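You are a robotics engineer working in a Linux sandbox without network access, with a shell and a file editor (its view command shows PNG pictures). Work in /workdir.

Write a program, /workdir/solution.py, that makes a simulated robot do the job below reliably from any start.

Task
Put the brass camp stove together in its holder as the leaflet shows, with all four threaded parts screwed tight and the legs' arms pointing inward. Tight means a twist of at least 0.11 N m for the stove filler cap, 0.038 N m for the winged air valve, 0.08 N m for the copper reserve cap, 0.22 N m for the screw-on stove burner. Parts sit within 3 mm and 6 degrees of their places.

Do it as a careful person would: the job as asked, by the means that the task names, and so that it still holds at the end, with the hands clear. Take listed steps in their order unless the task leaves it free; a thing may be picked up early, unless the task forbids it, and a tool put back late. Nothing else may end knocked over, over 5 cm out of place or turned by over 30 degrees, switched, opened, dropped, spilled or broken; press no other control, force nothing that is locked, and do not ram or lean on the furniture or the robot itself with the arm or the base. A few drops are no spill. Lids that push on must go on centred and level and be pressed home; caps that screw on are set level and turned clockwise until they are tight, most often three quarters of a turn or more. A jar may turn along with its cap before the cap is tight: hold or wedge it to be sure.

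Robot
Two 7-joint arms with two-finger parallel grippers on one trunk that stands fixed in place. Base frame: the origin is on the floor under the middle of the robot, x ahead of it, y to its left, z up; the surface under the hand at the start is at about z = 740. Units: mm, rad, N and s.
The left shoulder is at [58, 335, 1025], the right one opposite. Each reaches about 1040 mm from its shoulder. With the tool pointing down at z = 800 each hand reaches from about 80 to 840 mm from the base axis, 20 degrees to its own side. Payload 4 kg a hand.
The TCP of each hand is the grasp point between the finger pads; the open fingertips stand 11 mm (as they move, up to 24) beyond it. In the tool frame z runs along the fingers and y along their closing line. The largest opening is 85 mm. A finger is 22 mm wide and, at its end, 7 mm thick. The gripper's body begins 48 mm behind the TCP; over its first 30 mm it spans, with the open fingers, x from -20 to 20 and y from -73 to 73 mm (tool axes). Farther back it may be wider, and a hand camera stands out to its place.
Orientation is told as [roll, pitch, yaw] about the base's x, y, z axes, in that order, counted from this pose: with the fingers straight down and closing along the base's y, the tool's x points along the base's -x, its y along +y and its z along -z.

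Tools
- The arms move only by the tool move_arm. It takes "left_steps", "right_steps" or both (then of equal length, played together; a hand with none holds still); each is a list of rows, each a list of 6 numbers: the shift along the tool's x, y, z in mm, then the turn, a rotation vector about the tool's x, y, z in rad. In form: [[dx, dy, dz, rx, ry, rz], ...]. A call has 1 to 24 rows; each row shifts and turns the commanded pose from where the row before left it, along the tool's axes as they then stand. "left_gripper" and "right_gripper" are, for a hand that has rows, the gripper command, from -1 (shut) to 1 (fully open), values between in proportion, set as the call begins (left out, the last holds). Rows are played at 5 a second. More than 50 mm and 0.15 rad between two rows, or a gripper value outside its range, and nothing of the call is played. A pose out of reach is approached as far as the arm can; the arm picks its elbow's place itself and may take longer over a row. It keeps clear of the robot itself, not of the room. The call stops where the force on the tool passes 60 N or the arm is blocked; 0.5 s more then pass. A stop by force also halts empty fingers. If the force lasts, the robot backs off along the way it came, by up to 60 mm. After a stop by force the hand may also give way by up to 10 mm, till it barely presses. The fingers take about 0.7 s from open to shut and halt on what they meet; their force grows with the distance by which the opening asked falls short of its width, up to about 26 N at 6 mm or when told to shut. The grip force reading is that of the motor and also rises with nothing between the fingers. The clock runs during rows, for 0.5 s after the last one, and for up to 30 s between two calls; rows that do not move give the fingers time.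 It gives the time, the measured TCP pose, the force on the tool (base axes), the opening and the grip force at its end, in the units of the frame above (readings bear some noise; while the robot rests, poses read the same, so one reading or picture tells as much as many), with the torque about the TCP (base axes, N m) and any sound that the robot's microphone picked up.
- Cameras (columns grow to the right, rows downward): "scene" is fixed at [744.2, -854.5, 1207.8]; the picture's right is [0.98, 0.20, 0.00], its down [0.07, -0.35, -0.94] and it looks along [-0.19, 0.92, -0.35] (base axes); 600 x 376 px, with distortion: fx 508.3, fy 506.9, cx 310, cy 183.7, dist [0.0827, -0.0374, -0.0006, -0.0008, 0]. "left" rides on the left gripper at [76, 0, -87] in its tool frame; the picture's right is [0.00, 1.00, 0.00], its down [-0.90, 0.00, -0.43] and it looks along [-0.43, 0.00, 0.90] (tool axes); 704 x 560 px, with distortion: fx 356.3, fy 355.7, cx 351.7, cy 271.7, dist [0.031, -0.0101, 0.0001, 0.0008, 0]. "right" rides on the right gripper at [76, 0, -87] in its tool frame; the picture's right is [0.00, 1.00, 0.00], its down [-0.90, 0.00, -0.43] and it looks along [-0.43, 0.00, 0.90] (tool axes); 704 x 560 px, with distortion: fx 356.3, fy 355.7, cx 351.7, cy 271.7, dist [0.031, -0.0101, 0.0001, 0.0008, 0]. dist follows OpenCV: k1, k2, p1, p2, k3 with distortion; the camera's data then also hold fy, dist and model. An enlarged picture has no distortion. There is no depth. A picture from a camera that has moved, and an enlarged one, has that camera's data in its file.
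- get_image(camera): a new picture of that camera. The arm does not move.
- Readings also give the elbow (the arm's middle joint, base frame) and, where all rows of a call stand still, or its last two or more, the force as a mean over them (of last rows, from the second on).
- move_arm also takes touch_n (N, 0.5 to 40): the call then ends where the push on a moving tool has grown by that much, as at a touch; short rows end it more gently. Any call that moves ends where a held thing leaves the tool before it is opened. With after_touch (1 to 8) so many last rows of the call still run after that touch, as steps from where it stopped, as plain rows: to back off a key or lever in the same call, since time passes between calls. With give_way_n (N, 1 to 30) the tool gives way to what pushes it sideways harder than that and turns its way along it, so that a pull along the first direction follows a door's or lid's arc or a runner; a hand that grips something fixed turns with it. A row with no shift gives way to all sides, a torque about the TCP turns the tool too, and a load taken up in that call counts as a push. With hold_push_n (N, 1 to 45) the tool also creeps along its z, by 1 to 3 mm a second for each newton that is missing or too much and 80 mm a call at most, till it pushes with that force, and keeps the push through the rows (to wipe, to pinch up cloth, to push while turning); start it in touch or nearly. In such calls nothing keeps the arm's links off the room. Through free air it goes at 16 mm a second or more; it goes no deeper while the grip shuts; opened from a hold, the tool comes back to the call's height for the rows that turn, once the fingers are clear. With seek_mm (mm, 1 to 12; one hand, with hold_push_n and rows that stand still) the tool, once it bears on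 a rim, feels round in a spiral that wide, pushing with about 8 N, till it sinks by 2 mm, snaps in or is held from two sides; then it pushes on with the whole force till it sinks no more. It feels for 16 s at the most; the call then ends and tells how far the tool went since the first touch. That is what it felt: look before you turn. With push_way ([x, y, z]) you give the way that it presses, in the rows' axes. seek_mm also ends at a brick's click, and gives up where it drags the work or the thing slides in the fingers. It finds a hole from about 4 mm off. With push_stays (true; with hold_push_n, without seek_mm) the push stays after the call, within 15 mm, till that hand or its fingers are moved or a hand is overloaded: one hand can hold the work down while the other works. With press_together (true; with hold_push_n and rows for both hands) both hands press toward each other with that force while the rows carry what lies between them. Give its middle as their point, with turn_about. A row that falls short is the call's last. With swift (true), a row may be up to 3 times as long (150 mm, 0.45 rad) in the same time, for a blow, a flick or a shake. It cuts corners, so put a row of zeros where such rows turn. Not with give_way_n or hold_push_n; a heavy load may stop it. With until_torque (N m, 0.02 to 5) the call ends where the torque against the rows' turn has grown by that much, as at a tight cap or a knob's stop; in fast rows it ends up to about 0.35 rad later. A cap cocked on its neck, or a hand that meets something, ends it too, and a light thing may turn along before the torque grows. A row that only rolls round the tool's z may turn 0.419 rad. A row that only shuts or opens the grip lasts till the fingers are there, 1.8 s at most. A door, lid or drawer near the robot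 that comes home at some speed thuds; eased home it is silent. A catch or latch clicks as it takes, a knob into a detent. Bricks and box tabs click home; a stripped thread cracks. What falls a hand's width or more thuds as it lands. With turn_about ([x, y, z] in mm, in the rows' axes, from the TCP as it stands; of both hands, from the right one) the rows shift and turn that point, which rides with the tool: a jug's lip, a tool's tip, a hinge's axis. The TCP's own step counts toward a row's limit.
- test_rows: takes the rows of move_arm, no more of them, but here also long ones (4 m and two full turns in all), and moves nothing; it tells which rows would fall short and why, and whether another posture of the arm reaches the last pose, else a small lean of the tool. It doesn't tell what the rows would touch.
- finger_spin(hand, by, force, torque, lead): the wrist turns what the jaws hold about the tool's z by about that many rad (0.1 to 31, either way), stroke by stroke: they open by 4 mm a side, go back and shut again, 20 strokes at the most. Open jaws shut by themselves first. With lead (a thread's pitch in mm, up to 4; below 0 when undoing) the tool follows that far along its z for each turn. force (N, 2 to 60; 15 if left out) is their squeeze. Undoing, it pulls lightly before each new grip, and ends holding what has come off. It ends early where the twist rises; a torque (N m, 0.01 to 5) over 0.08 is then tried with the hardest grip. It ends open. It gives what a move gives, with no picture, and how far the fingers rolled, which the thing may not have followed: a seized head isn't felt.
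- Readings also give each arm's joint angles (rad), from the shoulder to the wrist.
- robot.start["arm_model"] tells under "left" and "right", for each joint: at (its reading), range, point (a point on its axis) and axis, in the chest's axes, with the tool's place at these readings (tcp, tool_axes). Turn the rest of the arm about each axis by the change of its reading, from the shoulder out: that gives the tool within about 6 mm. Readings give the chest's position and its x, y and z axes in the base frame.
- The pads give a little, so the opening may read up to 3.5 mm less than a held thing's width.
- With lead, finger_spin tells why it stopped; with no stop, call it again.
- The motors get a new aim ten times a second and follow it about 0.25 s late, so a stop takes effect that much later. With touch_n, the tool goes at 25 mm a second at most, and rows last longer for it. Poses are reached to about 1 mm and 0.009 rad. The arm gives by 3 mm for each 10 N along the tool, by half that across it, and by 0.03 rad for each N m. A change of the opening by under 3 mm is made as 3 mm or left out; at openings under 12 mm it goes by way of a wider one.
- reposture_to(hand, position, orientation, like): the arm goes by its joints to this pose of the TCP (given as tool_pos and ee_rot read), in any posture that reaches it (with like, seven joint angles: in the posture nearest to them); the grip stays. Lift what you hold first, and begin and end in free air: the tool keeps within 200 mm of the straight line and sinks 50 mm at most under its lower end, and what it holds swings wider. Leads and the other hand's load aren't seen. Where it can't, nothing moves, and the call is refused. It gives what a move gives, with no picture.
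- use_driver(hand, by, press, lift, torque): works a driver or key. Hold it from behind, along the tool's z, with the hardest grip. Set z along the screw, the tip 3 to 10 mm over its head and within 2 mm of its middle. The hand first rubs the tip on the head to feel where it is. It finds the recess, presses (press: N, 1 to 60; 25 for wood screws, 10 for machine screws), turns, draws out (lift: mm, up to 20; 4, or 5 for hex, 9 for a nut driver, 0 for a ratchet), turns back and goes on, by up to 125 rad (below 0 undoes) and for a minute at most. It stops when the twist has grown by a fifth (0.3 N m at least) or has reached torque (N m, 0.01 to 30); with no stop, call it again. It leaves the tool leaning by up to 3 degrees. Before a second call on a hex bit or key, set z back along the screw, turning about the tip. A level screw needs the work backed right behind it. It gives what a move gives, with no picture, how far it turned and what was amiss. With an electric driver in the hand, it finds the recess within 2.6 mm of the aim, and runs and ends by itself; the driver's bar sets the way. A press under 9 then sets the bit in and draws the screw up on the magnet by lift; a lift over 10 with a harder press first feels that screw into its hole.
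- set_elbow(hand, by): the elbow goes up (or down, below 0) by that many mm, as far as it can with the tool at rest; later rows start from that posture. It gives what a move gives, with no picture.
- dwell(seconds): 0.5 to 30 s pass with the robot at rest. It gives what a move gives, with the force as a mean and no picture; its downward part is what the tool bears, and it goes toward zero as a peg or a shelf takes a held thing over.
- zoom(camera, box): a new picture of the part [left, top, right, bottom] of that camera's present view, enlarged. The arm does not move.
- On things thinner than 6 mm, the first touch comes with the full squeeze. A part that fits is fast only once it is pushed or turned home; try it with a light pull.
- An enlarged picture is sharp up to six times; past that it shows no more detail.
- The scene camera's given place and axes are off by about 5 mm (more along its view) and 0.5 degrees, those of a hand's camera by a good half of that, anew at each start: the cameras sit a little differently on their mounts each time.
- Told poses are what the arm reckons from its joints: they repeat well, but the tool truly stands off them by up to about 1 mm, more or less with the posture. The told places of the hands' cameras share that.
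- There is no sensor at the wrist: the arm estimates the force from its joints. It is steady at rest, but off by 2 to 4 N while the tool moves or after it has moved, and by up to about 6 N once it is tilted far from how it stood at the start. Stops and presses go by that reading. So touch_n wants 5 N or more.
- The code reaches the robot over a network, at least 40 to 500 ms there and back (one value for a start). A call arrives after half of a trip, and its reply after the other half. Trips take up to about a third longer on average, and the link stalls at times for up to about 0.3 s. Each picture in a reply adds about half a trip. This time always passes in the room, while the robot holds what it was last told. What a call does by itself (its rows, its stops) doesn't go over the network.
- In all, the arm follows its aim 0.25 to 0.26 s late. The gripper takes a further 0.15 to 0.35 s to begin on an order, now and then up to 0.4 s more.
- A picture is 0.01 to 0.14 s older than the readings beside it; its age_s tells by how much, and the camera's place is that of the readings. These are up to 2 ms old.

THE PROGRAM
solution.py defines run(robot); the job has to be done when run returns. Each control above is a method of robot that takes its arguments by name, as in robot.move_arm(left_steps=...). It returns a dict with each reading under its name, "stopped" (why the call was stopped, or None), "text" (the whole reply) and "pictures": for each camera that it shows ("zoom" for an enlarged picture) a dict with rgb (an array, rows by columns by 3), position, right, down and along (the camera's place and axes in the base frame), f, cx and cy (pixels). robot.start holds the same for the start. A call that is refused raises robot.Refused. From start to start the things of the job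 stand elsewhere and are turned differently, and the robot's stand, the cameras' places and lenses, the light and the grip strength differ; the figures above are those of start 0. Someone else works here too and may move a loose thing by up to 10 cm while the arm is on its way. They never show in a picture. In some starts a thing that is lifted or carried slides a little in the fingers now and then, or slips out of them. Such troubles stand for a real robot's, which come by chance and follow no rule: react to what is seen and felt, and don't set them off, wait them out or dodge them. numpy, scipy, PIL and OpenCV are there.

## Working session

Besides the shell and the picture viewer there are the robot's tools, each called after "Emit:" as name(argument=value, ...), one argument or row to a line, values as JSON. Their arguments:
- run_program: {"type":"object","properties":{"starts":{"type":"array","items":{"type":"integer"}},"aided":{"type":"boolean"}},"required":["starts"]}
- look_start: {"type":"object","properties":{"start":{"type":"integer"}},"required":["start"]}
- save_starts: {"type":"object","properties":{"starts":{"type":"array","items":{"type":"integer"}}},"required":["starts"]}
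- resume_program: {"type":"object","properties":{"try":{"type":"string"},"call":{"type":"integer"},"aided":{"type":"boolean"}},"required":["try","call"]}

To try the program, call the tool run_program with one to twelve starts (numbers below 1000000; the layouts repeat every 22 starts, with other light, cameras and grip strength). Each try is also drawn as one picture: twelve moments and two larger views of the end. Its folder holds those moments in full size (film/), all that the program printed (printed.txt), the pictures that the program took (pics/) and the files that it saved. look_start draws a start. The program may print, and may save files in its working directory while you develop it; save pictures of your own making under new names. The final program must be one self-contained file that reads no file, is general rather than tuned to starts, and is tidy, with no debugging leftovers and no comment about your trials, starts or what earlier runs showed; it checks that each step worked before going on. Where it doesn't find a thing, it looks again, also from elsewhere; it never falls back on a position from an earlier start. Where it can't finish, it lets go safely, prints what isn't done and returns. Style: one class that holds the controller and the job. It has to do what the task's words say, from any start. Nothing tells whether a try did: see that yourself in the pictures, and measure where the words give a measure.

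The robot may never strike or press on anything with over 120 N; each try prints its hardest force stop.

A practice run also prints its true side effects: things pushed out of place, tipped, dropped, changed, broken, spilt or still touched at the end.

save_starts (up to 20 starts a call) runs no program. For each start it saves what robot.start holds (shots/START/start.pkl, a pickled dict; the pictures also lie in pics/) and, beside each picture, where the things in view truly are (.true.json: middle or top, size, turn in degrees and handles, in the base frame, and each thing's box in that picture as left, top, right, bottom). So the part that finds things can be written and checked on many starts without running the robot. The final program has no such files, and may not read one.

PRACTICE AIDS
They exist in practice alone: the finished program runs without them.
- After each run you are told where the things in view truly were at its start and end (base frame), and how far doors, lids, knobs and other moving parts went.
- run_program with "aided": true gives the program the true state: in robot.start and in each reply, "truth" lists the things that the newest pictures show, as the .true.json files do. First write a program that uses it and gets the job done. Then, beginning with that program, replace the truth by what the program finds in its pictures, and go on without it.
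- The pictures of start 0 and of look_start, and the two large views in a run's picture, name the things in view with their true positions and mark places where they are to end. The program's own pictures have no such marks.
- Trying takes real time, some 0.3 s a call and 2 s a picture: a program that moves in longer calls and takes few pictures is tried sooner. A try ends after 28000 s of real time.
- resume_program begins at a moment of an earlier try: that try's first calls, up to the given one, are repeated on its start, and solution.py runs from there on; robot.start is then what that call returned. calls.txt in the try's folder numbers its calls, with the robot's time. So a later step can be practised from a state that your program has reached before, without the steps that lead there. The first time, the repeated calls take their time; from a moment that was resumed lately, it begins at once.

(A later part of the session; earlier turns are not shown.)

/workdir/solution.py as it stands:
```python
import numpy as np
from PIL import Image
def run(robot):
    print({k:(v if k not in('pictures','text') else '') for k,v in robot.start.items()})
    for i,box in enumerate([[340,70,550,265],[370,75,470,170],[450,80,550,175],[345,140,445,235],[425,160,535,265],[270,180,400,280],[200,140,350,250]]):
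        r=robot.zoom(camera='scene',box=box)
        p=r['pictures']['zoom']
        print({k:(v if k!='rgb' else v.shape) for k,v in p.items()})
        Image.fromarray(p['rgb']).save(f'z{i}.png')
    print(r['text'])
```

View /tmp/all.png

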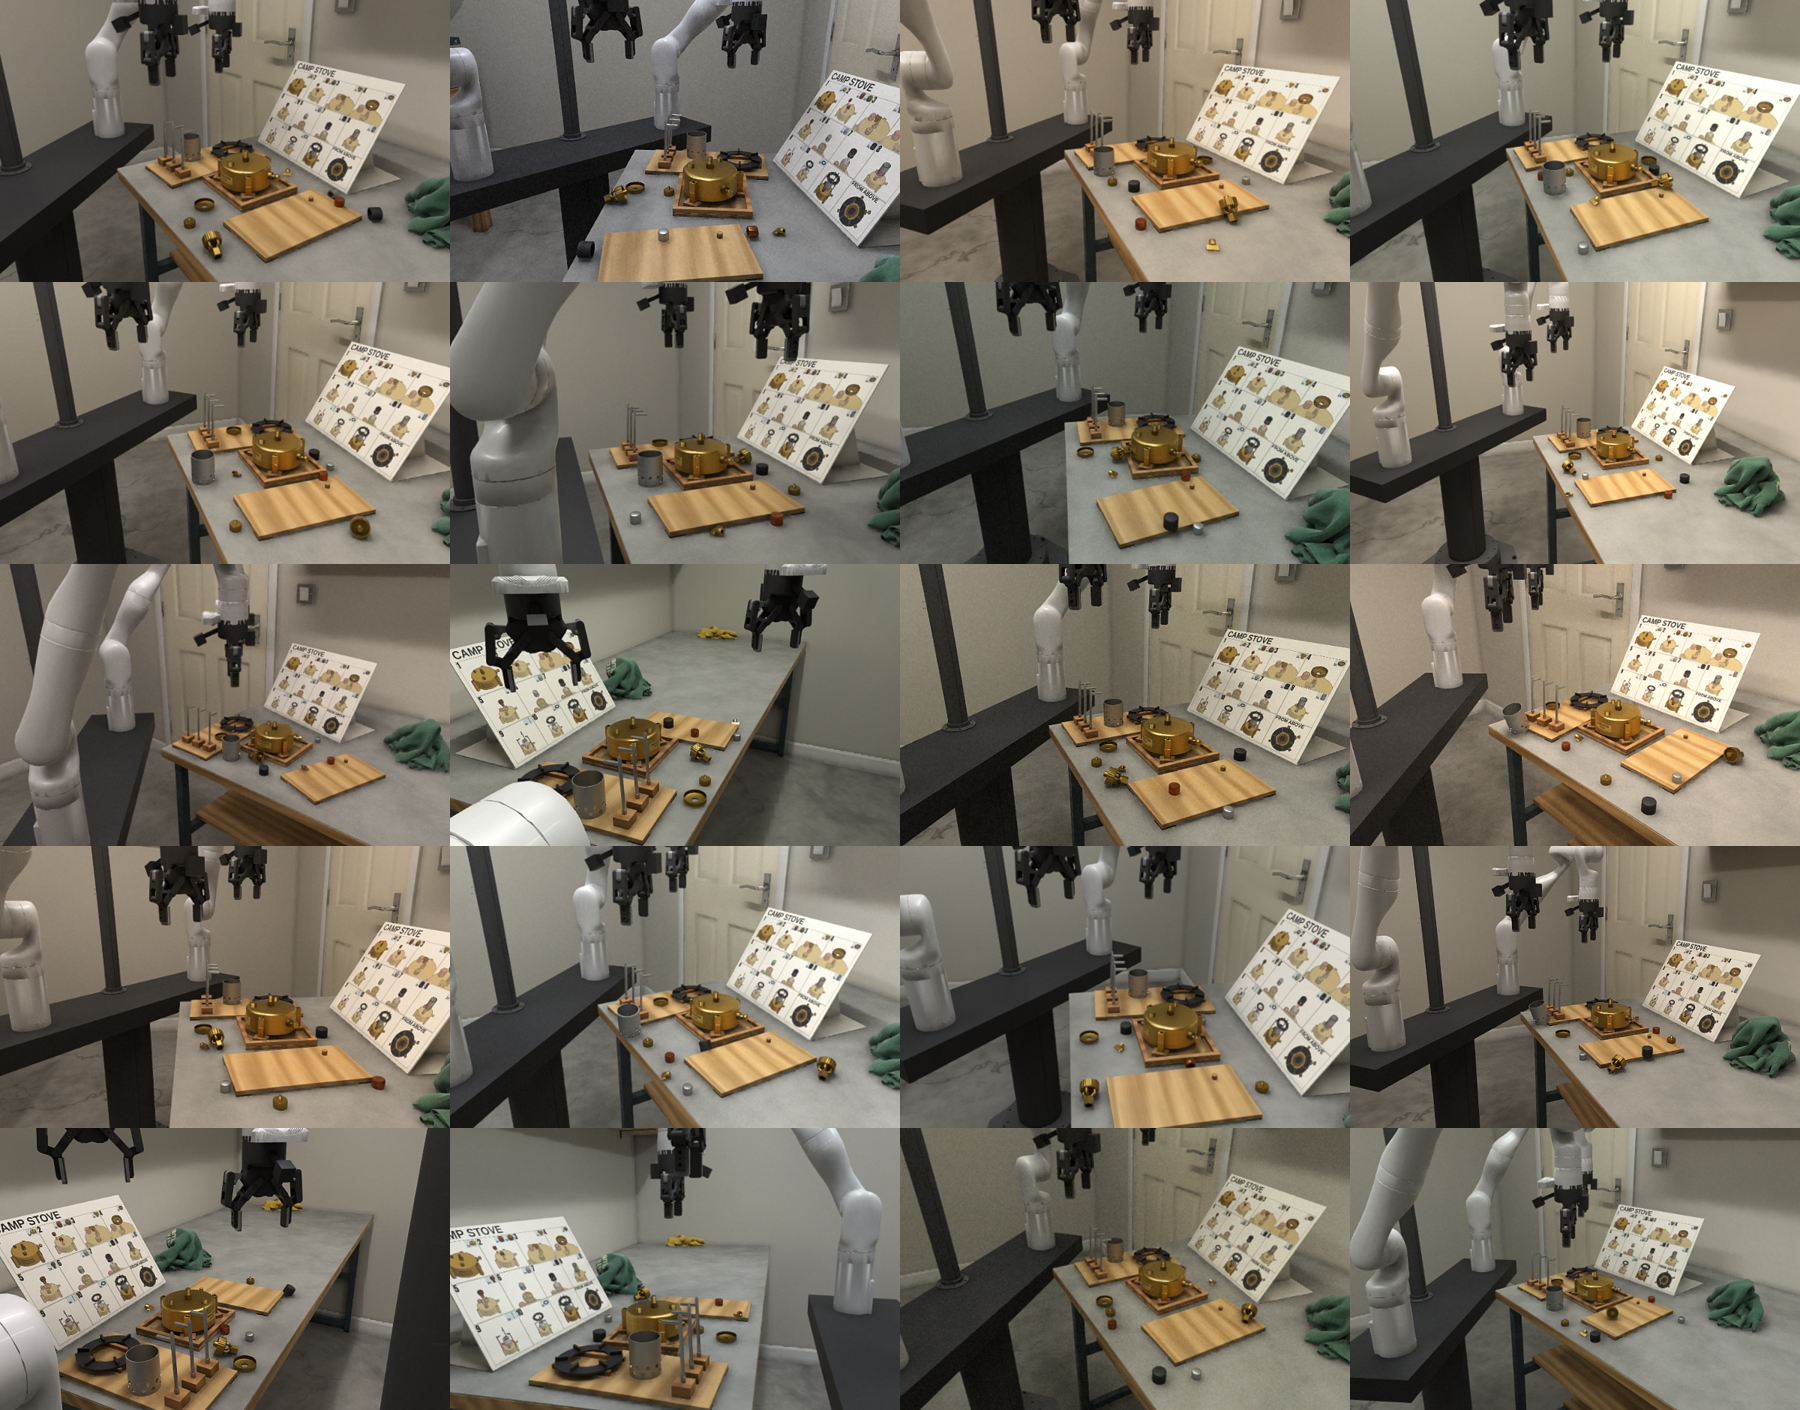

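```bash
mkdir -p /workdir/dev; cd /workdir; cat > dev/base0.py <<'EOF'
import numpy as np, pickle
from PIL import Image
from scipy.spatial.transform import Rotation as Rot
R0=np.diag([-1.,1,-1])
CAM=np.array([76.,0,-87]); CAMR=np.array([[0,-.9026,-.4305],[1,0,0],[0,-.4305,.9026]])
def unit(v): v=np.array(v,float); return v/np.linalg.norm(v)
class B:
    def __init__(s,robot): s.r=robot; s.last=robot.start
    def pose(s,h):
        return np.array(s.last[h+'_tool_pos']), Rot.from_euler('xyz',s.last[h+'_ee_rot']).as_matrix()@R0
    def go(s,h,p,R,step=45,**kw):
        p0,Ra=s.pose(h); p=np.array(p,float)
        rv=Rot.from_matrix(Ra.T@R).as_rotvec()
        n=int(max(1,np.ceil(np.linalg.norm(p-p0)/step),np.ceil(np.linalg.norm(rv)/.14)))
        rows=[];Rc=Ra
        for i in range(n):
            rows.append([*(Rc.T@(p-p0)/n),*(rv/n)]); Rc=Rc@Rot.from_rotvec(rv/n).as_matrix()
        rows=[[float(x) for x in r] for r in rows]
        for i in range(0,n,24):
            s.last=s.r.move_arm(**{h+'_steps':rows[i:i+24]},**kw)
        q,Q=s.pose(h)
        print('go',h,np.round(p),'err',np.round(q-p,1),np.round(Rot.from_matrix(R.T@Q).as_rotvec(),3),s.last['stopped'],list(s.last['pictures']))
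    def look(s,h,target,along,dist,up=None):
        a=unit(along)
        d=np.array(up if up is not None else (0,0,1),float); d=unit(d-a*(d@a))
        C=np.c_[np.cross(d,a),d,a]
        R=C@CAMR.T; u,_,v=np.linalg.svd(R); R=u@v
        s.go(h,np.array(target)-a*dist-R@CAM,R)
    def shot(s,h,name,target=None,half=None):
        if target is None: p=s.r.get_image(camera=h)['pictures'][h]
        else:
            q,R=s.pose(h); c=CAMR.T@(R.T@(np.array(target)-q)-CAM)
            u=351.7+356.3*c[0]/c[2]; v=271.7+356.3*c[1]/c[2]; w=356.3*half/c[2]
            p=s.r.zoom(camera=h,box=[int(max(0,u-w*1.257)),int(max(0,v-w)),int(min(704,u+w*1.257)),int(min(560,v+w))])['pictures']['zoom']
        Image.fromarray(p['rgb']).save(name+'.png'); pickle.dump(p,open(name+'.pkl','wb'))
        return p
EOF
cat dev/base0.py - > solution.py <<'EOF'
def run(robot):
    b=B(robot)
    T={t['name']:t for t in robot.start['truth']}
    L=T['stove leaflet']; y=np.radians(L['yaw'])
    ex=np.array([np.cos(y),np.sin(y),0]); ey=np.array([-np.sin(y),np.cos(y),0]); ez=np.array([0,0,1.])
    lean=np.radians(27)
    up=ey*np.sin(lean)+ez*np.cos(lean); n=ey*np.cos(lean)-ez*np.sin(lean)
    c=np.array(L['centre'])-ey*29
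    b.go('right',(400,-300,1052),R0)
    b.look('left',c+up*10,unit(n-0.25*ez),370)
    print(b.last['text'])
    b.shot('left','lf')
    for r in range(3):
        for k in range(4):
            b.shot('left',f'lf{r*4+k+1}',c+ex*(k-1.5)*100+up*(68-r*84),54)
EOF
```

```text
(no output)
```

Emit:
run_program(
  starts=[0],
  aided=true,
)

```text
start 0: the program ran to its end; ended at 10 s after 15 calls; force stops 0; side effects: none; picture: runs/004_start0/film.png
truly, at the start (base frame, mm): spirit cup middle [523.0, -96.0, 746.0], turned -8.0 degrees; inner flame cap middle [821.0, 16.0, 750.0], turned -40.0 degrees; black outer flame cap middle [906.0, -68.0, 755.0], turned -75.0 degrees; stove windshield middle [414.0, 151.0, 787.0], turned -41.0 degrees; stove leg middle [364.0, 110.0, 820.0], turned -131.0 degrees; stove leg middle [402.0, 77.0, 820.0], turned -131.0 degrees; stove leg middle [439.0, 44.0, 820.0], turned -131.0 degrees; iron pot ring middle [526.0, 218.0, 768.0], turned -41.0 degrees; stove filler cap middle [513.0, -177.0, 751.0], turned -140.0 degrees; winged air valve middle [703.0, 121.0, 746.0], turned -3.0 degrees; copper reserve cap middle [831.0, -43.0, 761.0], turned 127.0 degrees; screw-on stove burner middle [587.0, -255.0, 758.0], turned -78.0 degrees; stove frame board middle [467.0, 150.0, 756.0], turned -41.0 degrees; brass stove body middle [610.0, 22.0, 796.0], turned -45.0 degrees; stove leaflet middle [794.0, 253.0, 873.0], turned -50.0 degrees; stove burner board middle [731.0, -118.0, 751.0], turned -45.0 degrees
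truly, at the end (base frame, mm): spirit cup middle [523.0, -96.0, 746.0], turned -8.0 degrees; inner flame cap middle [821.0, 16.0, 750.0], turned -40.0 degrees; black outer flame cap middle [906.0, -68.0, 755.0], turned -75.0 degrees; stove windshield middle [414.0, 151.0, 787.0], turned -41.0 degrees; stove leg middle [364.0, 110.0, 820.0], turned -131.0 degrees; stove leg middle [402.0, 77.0, 820.0], turned -131.0 degrees; stove leg middle [439.0, 44.0, 820.0], turned -131.0 degrees; iron pot ring middle [526.0, 218.0, 768.0], turned -41.0 degrees; stove filler cap middle [513.0, -177.0, 751.0], turned -140.0 degrees; winged air valve middle [703.0, 121.0, 746.0], turned -3.0 degrees; copper reserve cap middle [831.0, -43.0, 761.0], turned 127.0 degrees; screw-on stove burner middle [587.0, -255.0, 758.0], turned -78.0 degrees; brass stove body middle [610.0, 22.0, 796.0], turned -45.0 degrees; stove leaflet middle [794.0, 253.0, 873.0], turned -50.0 degrees; stove frame board middle [467.0, 150.0, 756.0], turned -41.0 degrees; stove burner board middle [731.0, -118.0, 751.0], turned -45.0 degrees
go right [ 400. -300. 1052.] err [-0.3 -0.2 -0.5] [-0.002  0.     0.   ] None []
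go left [ 635.  119. 1067.] err [-0.2 -0.8  0. ] [-0.003 -0.002 -0.002] None []
t: 3.7
left_tool_pos: [634.3, 118.4, 1066.8]
left_ee_rot: [0.002, -0.459, 0.7]
left_wrist_force: [-0.2, 0.0, -3.7]
left_moment: [0.15, -0.25, 0.07]
left_finger_gap: 85.3
left_grasp_force: 0.1
left_joint angles: [0.269, 0.703, -0.675, 1.009, 0.874, 1.534, 1.6]
left_elbow: [321.2, 265.1, 1348.0]
right_tool_pos: [399.8, -300.1, 1051.5]
right_ee_rot: [0.0, 0.0, 0.0]
right_wrist_force: [0.6, -0.1, 0.1]
right_moment: [-0.01, 0.1, 0.1]
right_finger_gap: 85.3
right_grasp_force: 0.1
right_joint angles: [-0.333, 0.113, -0.466, 1.735, 0.054, 1.306, 2.997]
right_elbow: [100.1, -350.2, 1442.9]
left joints allow a turn about the tool's z of: [1.571, -5.061]
chest position: [-0.0, -0.0, 1024.7]
chest axes: [[1.0, 0.0, 0.0], [0.0, 1.0, 0.0], [0.0, 0.0, 1.0]]
```

```bash
cd /workdir; cat > dev/tile.py <<'EOF'
import sys,numpy as np
from PIL import Image
out,cols,w=sys.argv[1],int(sys.argv[2]),int(sys.argv[3])
ims=[Image.open(f).convert('RGB') for f in sys.argv[4:]]
h=int(w*ims[0].size[1]/ims[0].size[0])
rows=(len(ims)+cols-1)//cols
W=Image.new('RGB',(w*cols,h*rows))
for i,m in enumerate(ims): W.paste(m.resize((w,h),Image.LANCZOS),((i%cols)*w,(i//cols)*h))
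W.save(out)
EOF
cd runs/004_start0; python3 -c "
from PIL import Image
for i in range(1,13): Image.open(f'lf{i}.png').rotate(180).save(f'/tmp/lf{i}.png')
"; python3 ../../dev/tile.py /tmp/a.png 3 560 /tmp/lf{1,2,3,4,5,6}.png;  python3 ../../dev/tile.py /tmp/b.png 3 560 /tmp/lf{7,8,9,10,11,12}.png
```

```text
(no output)
```

View /tmp/a.png

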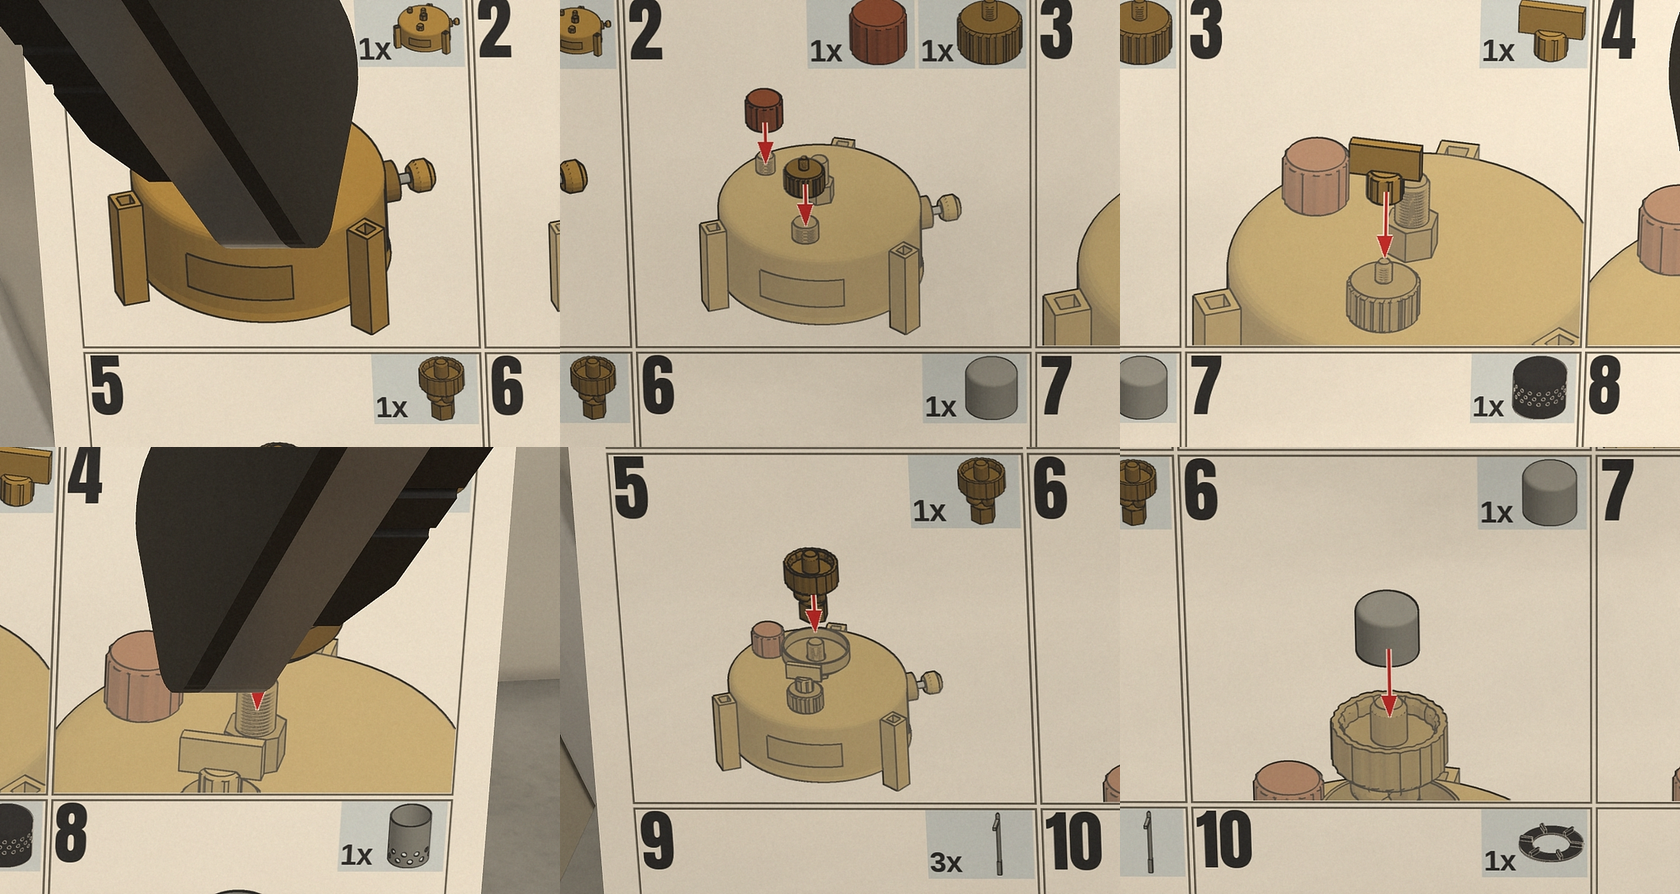

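View /tmp/b.png

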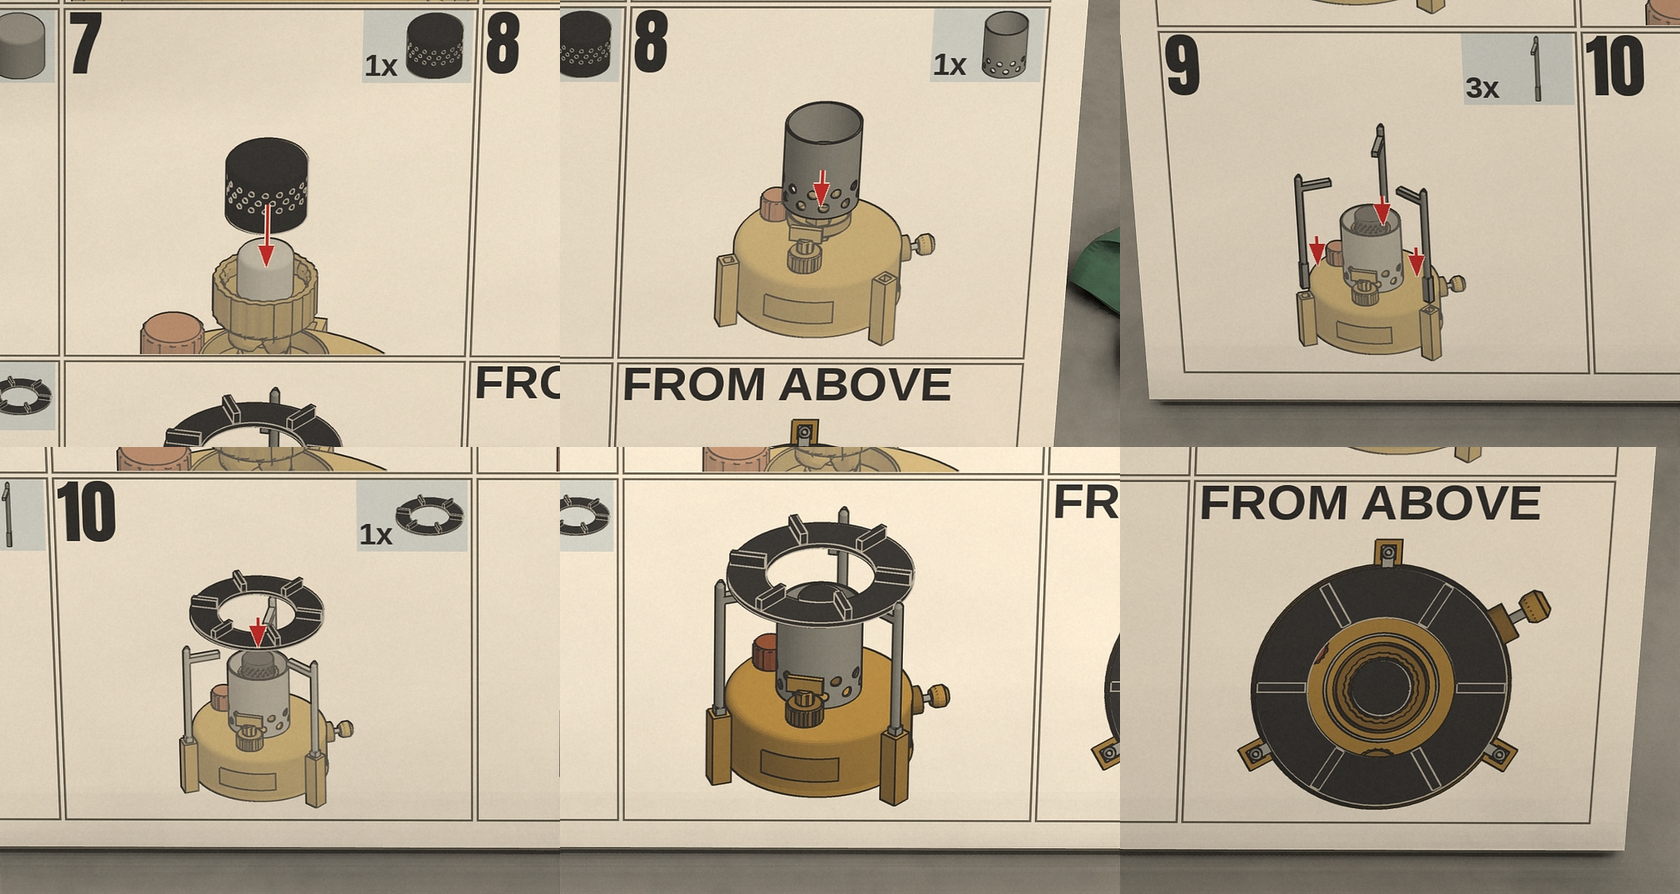

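```bash
cd /workdir; cat dev/base0.py - > solution.py <<'EOF'
def run(robot):
    b=B(robot)
    T={t['name']:np.array(t['centre']) for t in robot.start['truth']}
    def d(az,el): az,el=np.radians([az,el]); return np.array([np.cos(az)*np.cos(el),np.sin(az)*np.cos(el),-np.sin(el)])
    def view(h,name,tgt,az,el,dist,half):
        b.look(h,tgt,d(az,el),dist,up=(np.cos(np.radians(az)),np.sin(np.radians(az)),1 if el<80 else 0))
        b.shot(h,name,tgt,half)
    b.go('left',(400,400,1100),R0)
    body=T['brass stove body']
    view('right','body_top',body+(0,0,20),0,90,260,90)
    b.shot('right','body_top_z',body+(0,0,30),50)
    view('right','body_a',body+(0,0,20),45,45,260,90)
    b.shot('right','body_a_z',body+(0,0,30),50)
    view('right','body_b',body+(0,0,20),90,30,300,90)
    b.shot('right','body_b_z',body+(0,0,30),50)
    b.go('right',(550,-150,1000),R0)
    for n,k in [('spirit cup','cup'),('stove filler cap','fil'),('screw-on stove burner','bur'),('winged air valve','val'),('inner flame cap','in'),('black outer flame cap','out'),('copper reserve cap','cop')]:
        p=T[n]
        view('right',k+'_top',p,0,90,230,39)
        az=60 if k in('val',) else 0
        view('right',k+'_a',p,az,55,230,39)
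        if k in('bur','cup','fil'): view('right',k+'_b',p,90,40,230,39)
    b.go('right',(450,-300,1100),R0)
    view('left','leg_top',np.array([402,77,860]),0,90,230,70)
    view('left','leg_a',np.array([402,77,820]),-41,35,300,90)
    b.go('left',(450,200,1100),R0)
    view('left','ws_a',T['stove windshield'],-90,50,260,60)
    view('left','ring_top',T['iron pot ring'],0,90,260,80)
    view('left','ring_a',T['iron pot ring'],-41,30,300,80)
EOF
```

```text
(no output)
```

Emit:
run_program(
  starts=[0],
  aided=true,
)

```text
start 0: the program ran to its end; ended at 79 s after 57 calls; force stops 0; side effects: none; picture: runs/005_start0/film.png
truly, at the start (base frame, mm): spirit cup middle [523.0, -96.0, 746.0], turned -8.0 degrees; inner flame cap middle [821.0, 16.0, 750.0], turned -40.0 degrees; black outer flame cap middle [906.0, -68.0, 755.0], turned -75.0 degrees; stove windshield middle [414.0, 151.0, 787.0], turned -41.0 degrees; stove leg middle [364.0, 110.0, 820.0], turned -131.0 degrees; stove leg middle [402.0, 77.0, 820.0], turned -131.0 degrees; stove leg middle [439.0, 44.0, 820.0], turned -131.0 degrees; iron pot ring middle [526.0, 218.0, 768.0], turned -41.0 degrees; stove filler cap middle [513.0, -177.0, 751.0], turned -140.0 degrees; winged air valve middle [703.0, 121.0, 746.0], turned -3.0 degrees; copper reserve cap middle [831.0, -43.0, 761.0], turned 127.0 degrees; screw-on stove burner middle [587.0, -255.0, 758.0], turned -78.0 degrees; stove frame board middle [467.0, 150.0, 756.0], turned -41.0 degrees; brass stove body middle [610.0, 22.0, 796.0], turned -45.0 degrees; stove leaflet middle [794.0, 253.0, 873.0], turned -50.0 degrees; stove burner board middle [731.0, -118.0, 751.0], turned -45.0 degrees
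truly, at the end (base frame, mm): spirit cup middle [523.0, -96.0, 746.0], turned -8.0 degrees; inner flame cap middle [821.0, 16.0, 750.0], turned -40.0 degrees; black outer flame cap middle [906.0, -68.0, 755.0], turned -75.0 degrees; stove windshield middle [414.0, 151.0, 787.0], turned -41.0 degrees; stove leg middle [364.0, 110.0, 820.0], turned -131.0 degrees; stove leg middle [402.0, 77.0, 820.0], turned -131.0 degrees; stove leg middle [439.0, 44.0, 820.0], turned -131.0 degrees; iron pot ring middle [526.0, 218.0, 768.0], turned -41.0 degrees; stove filler cap middle [513.0, -177.0, 751.0], turned -140.0 degrees; winged air valve middle [703.0, 121.0, 746.0], turned -3.0 degrees; copper reserve cap middle [831.0, -43.0, 761.0], turned 127.0 degrees; screw-on stove burner middle [587.0, -255.0, 758.0], turned -78.0 degrees; stove frame board middle [467.0, 150.0, 756.0], turned -41.0 degrees; brass stove body middle [610.0, 22.0, 796.0], turned -45.0 degrees; stove leaflet middle [794.0, 253.0, 873.0], turned -50.0 degrees
go left [ 400.  400. 1100.] err [-0.7 -0.6  0.7] [ 0.002 -0.005  0.002] None []
go right [641.  22. 965.] err [-65.4 -42.8  28.4] [-0.001 -0.152  0.003] None []
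go right [551. -37. 943.] err [0.8 0.5 0.7] [-0.001 -0.004 -0.002] None []
go right [ 610. -126.  937.] err [-28.   42.4   2.2] [0.175 0.115 0.345] None []
go right [ 550. -150. 1000.] err [-0.6  0.7  0.1] [ 0.     0.003 -0.004] None []
go right [554. -96. 865.] err [ 0.4 -0.5 -0.5] [0.004 0.002 0.006] None []
go right [480. -96. 861.] err [ 0.3 -0.9 -0.5] [-0.004 -0.005  0.005] None []
go right [ 523. -167.  846.] err [-8.  14.5  3.5] [0.083 0.041 0.293] None []
go right [ 544. -177.  870.] err [-0.5  0.4  0.1] [ 0.    -0.002  0.   ] None []
go right [ 470. -177.  866.] err [-0.2 -0.2 -0.2] [ 0.005 -0.     0.005] None []
go right [ 513. -248.  851.] err [-10.2  17.7   3.5] [0.113 0.047 0.37 ] None []
go right [ 618. -255.  877.] err [ 0.5  0.  -0.3] [ 0.003  0.007 -0.002] None []
go right [ 544. -255.  873.] err [-0.8  0.5  0.2] [ 0.003 -0.01   0.   ] None []
go right [ 587. -326.  858.] err [-17.6  28.9   5.1] [0.189 0.083 0.621] None []
go right [734. 121. 865.] err [ -63.8 -163.8    0.3] [ 0.002 -0.27  -0.368] None []
go right [682.  84. 861.] err [ -8.7 -81.7   2.2] [-0.066  0.168  0.455] None []
go right [852.  16. 869.] err [-178.5  -13.9   -6. ] [ 0.044 -0.375 -0.599] None []
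go right [778.  16. 865.] err [-70.7 -10.1  -1.5] [-0.092  0.147 -0.396] None []
go right [937. -68. 874.] err [-229.4   74.1  -10.2] [ 0.031 -0.456 -0.408] None []
go right [863. -68. 870.] err [-154.7   73.2   -6.6] [-0.092  0.145 -0.396] None []
go right [862. -43. 880.] err [-153.5   48.3  -16.3] [ 0.031 -0.458 -0.408] None []
go right [788. -43. 876.] err [-52.4  29.8  -8.6] [-0.059  0.085 -0.245] None []
go right [ 450. -300. 1100.] err [-1.4  1.5  0.8] [ 0.005 -0.002  0.003] None []
go left [433.  77. 979.] err [0.3 1.5 0.5] [ 0.001 -0.    -0.002] None []
go left [299. 167. 954.] err [-0.9  0.5 -0.5] [ 0.    -0.003  0.   ] None []
go left [ 450.  200. 1100.] err [ 1.3 -1.1  0.2] [ 0.001  0.003 -0.   ] None []
go left [414. 223. 921.] err [-0.2  0.1  2.9] [-0.006  0.    -0.025] None []
go left [557. 218. 917.] err [-0.2 -0.6 -0.8] [-0.003  0.004 -0.004] None []
go left [414. 315. 889.] err [-0.2  1.4  0.1] [-0.006 -0.002  0.004] None []
```

```bash
cd /workdir/runs/005_start0; python3 ../../dev/tile.py /tmp/a.png 3 600 body_top.png body_a.png body_b.png body_top_z.png body_a_z.png body_b_z.png; python3 ../../dev/tile.py /tmp/b.png 3 520 cup_{top,a,b}.png fil_{top,a,b}.png bur_{top,a,b}.png
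```

```text
(no output)
```

View /tmp/a.png

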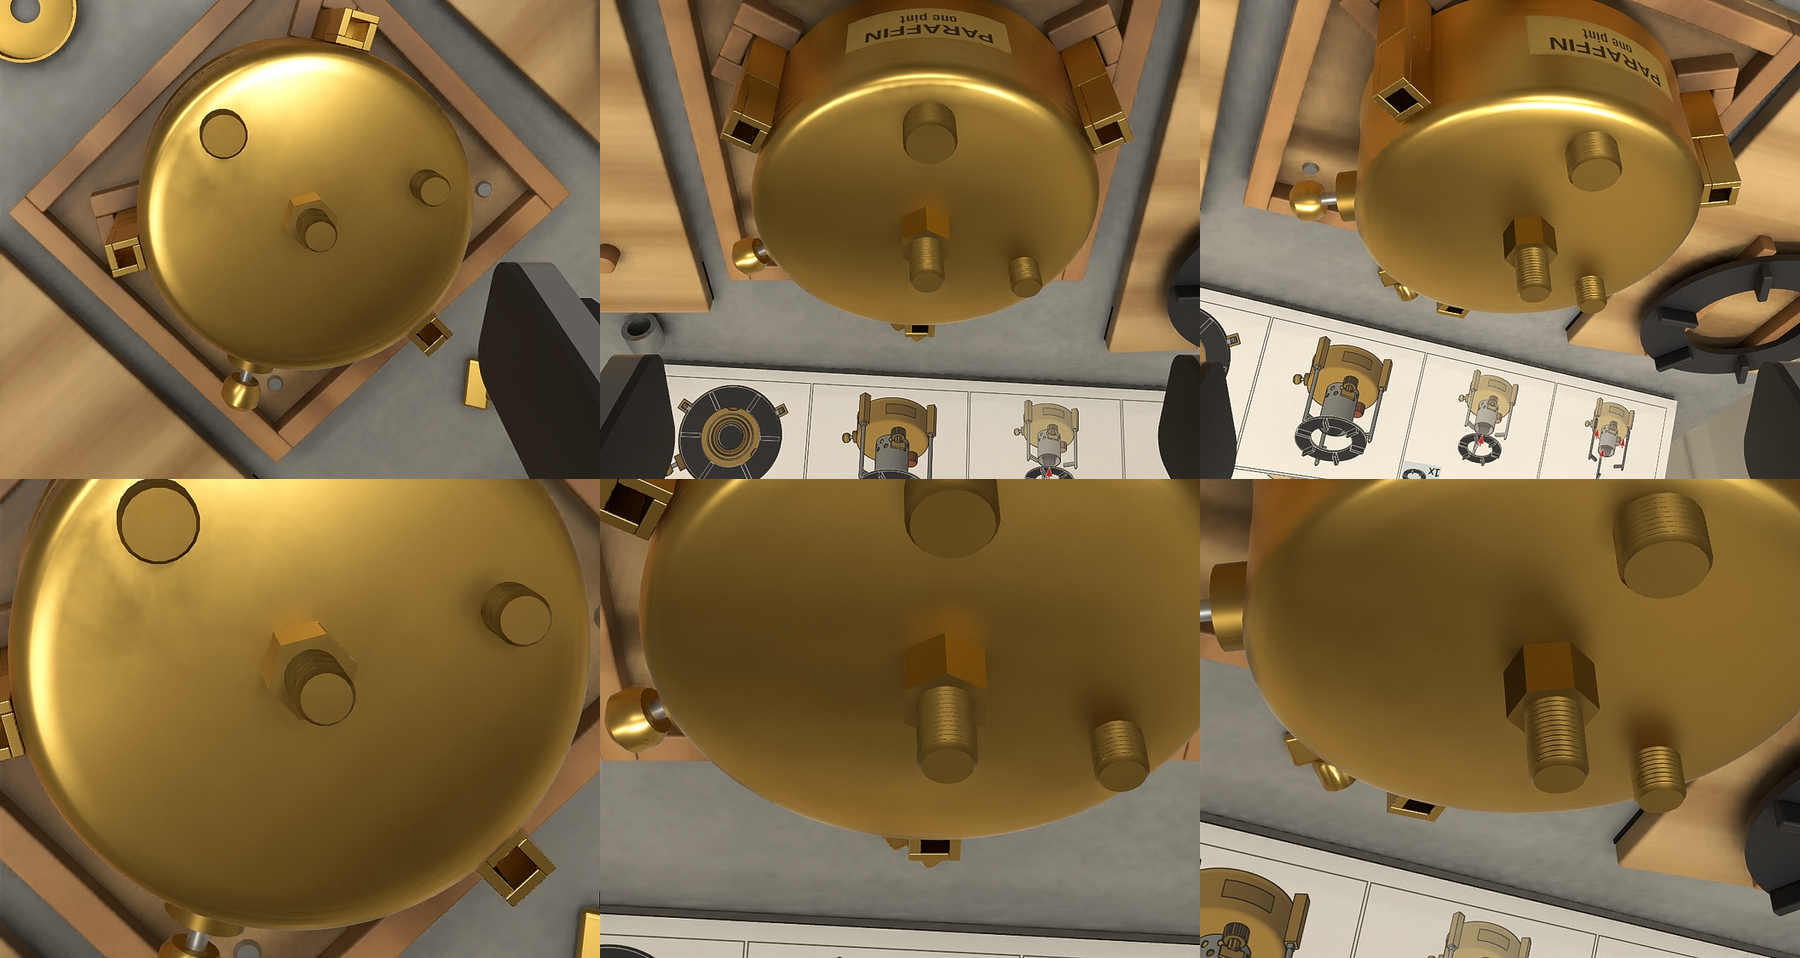

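View /tmp/b.png

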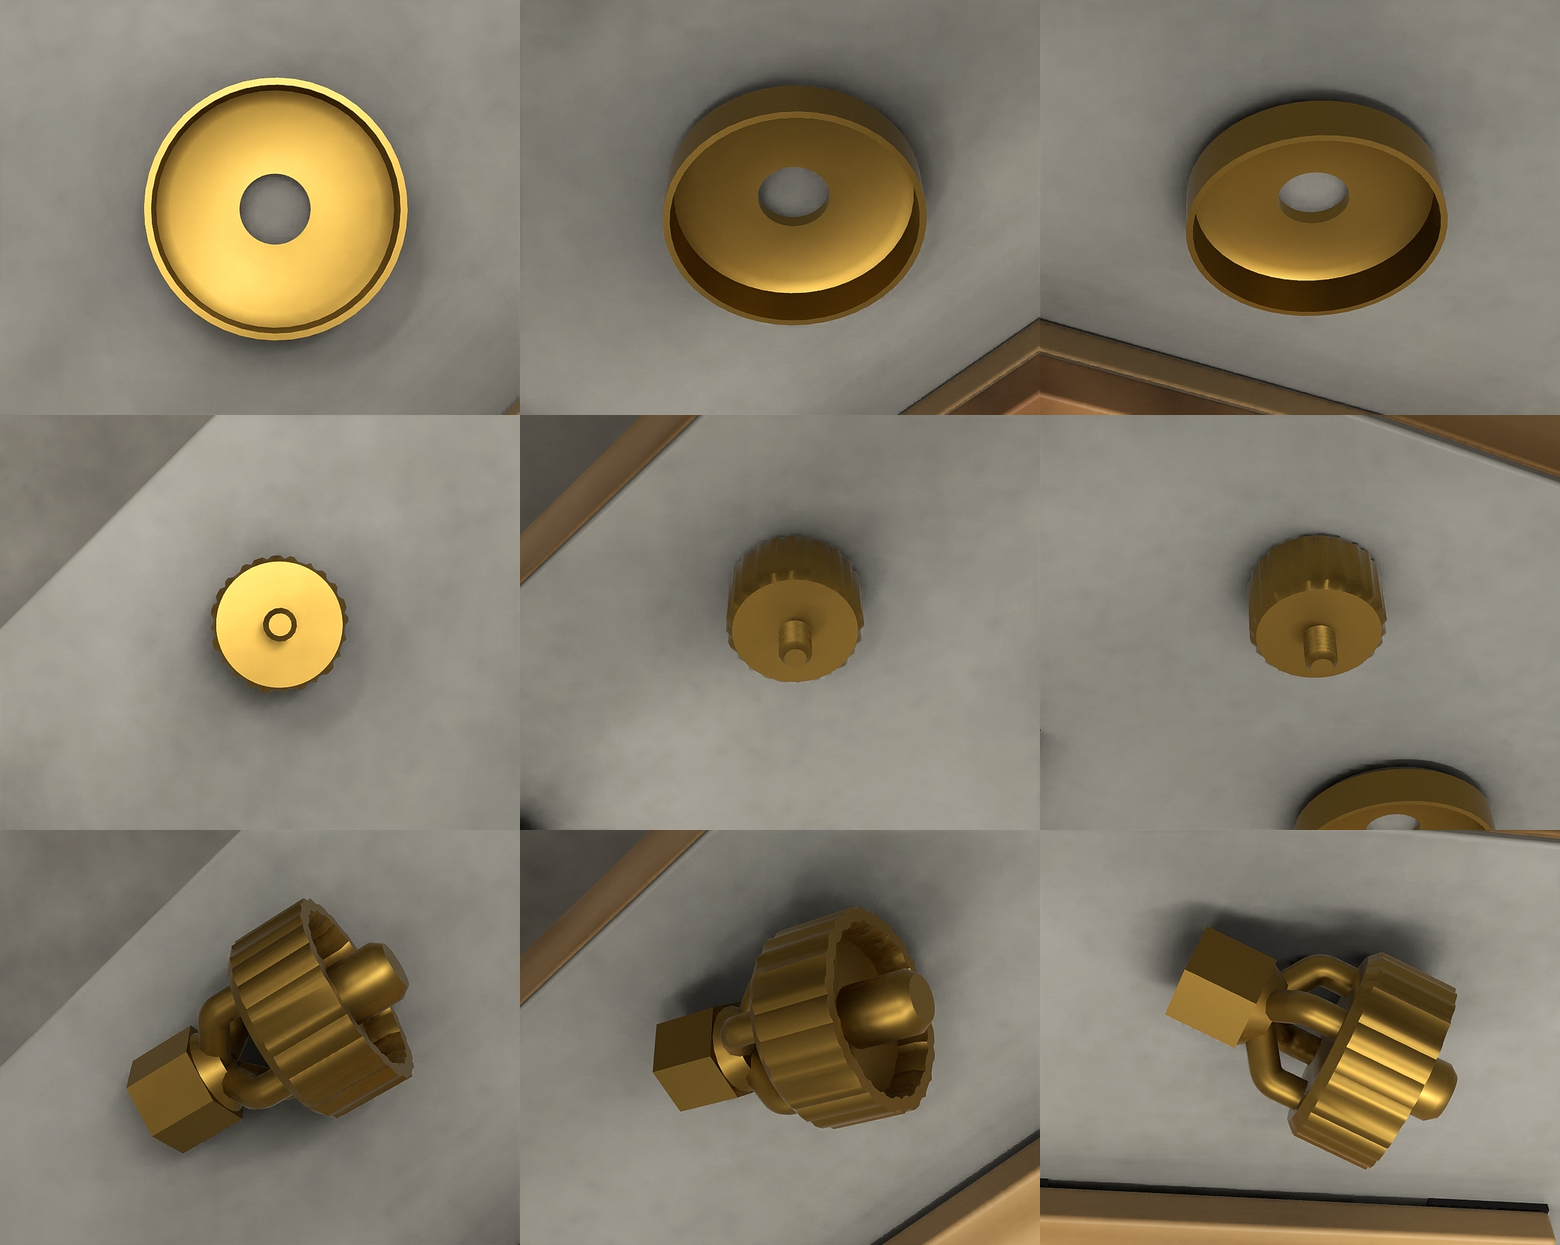

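```bash
cd /workdir/runs/005_start0; python3 ../../dev/tile.py /tmp/a.png 4 400 val_{top,a}.png in_{top,a}.png out_{top,a}.png cop_{top,a}.png; python3 ../../dev/tile.py /tmp/b.png 3 600 leg_top.png leg_a.png ws_a.png ring_top.png ring_a.png
```

```text
(no output)
```

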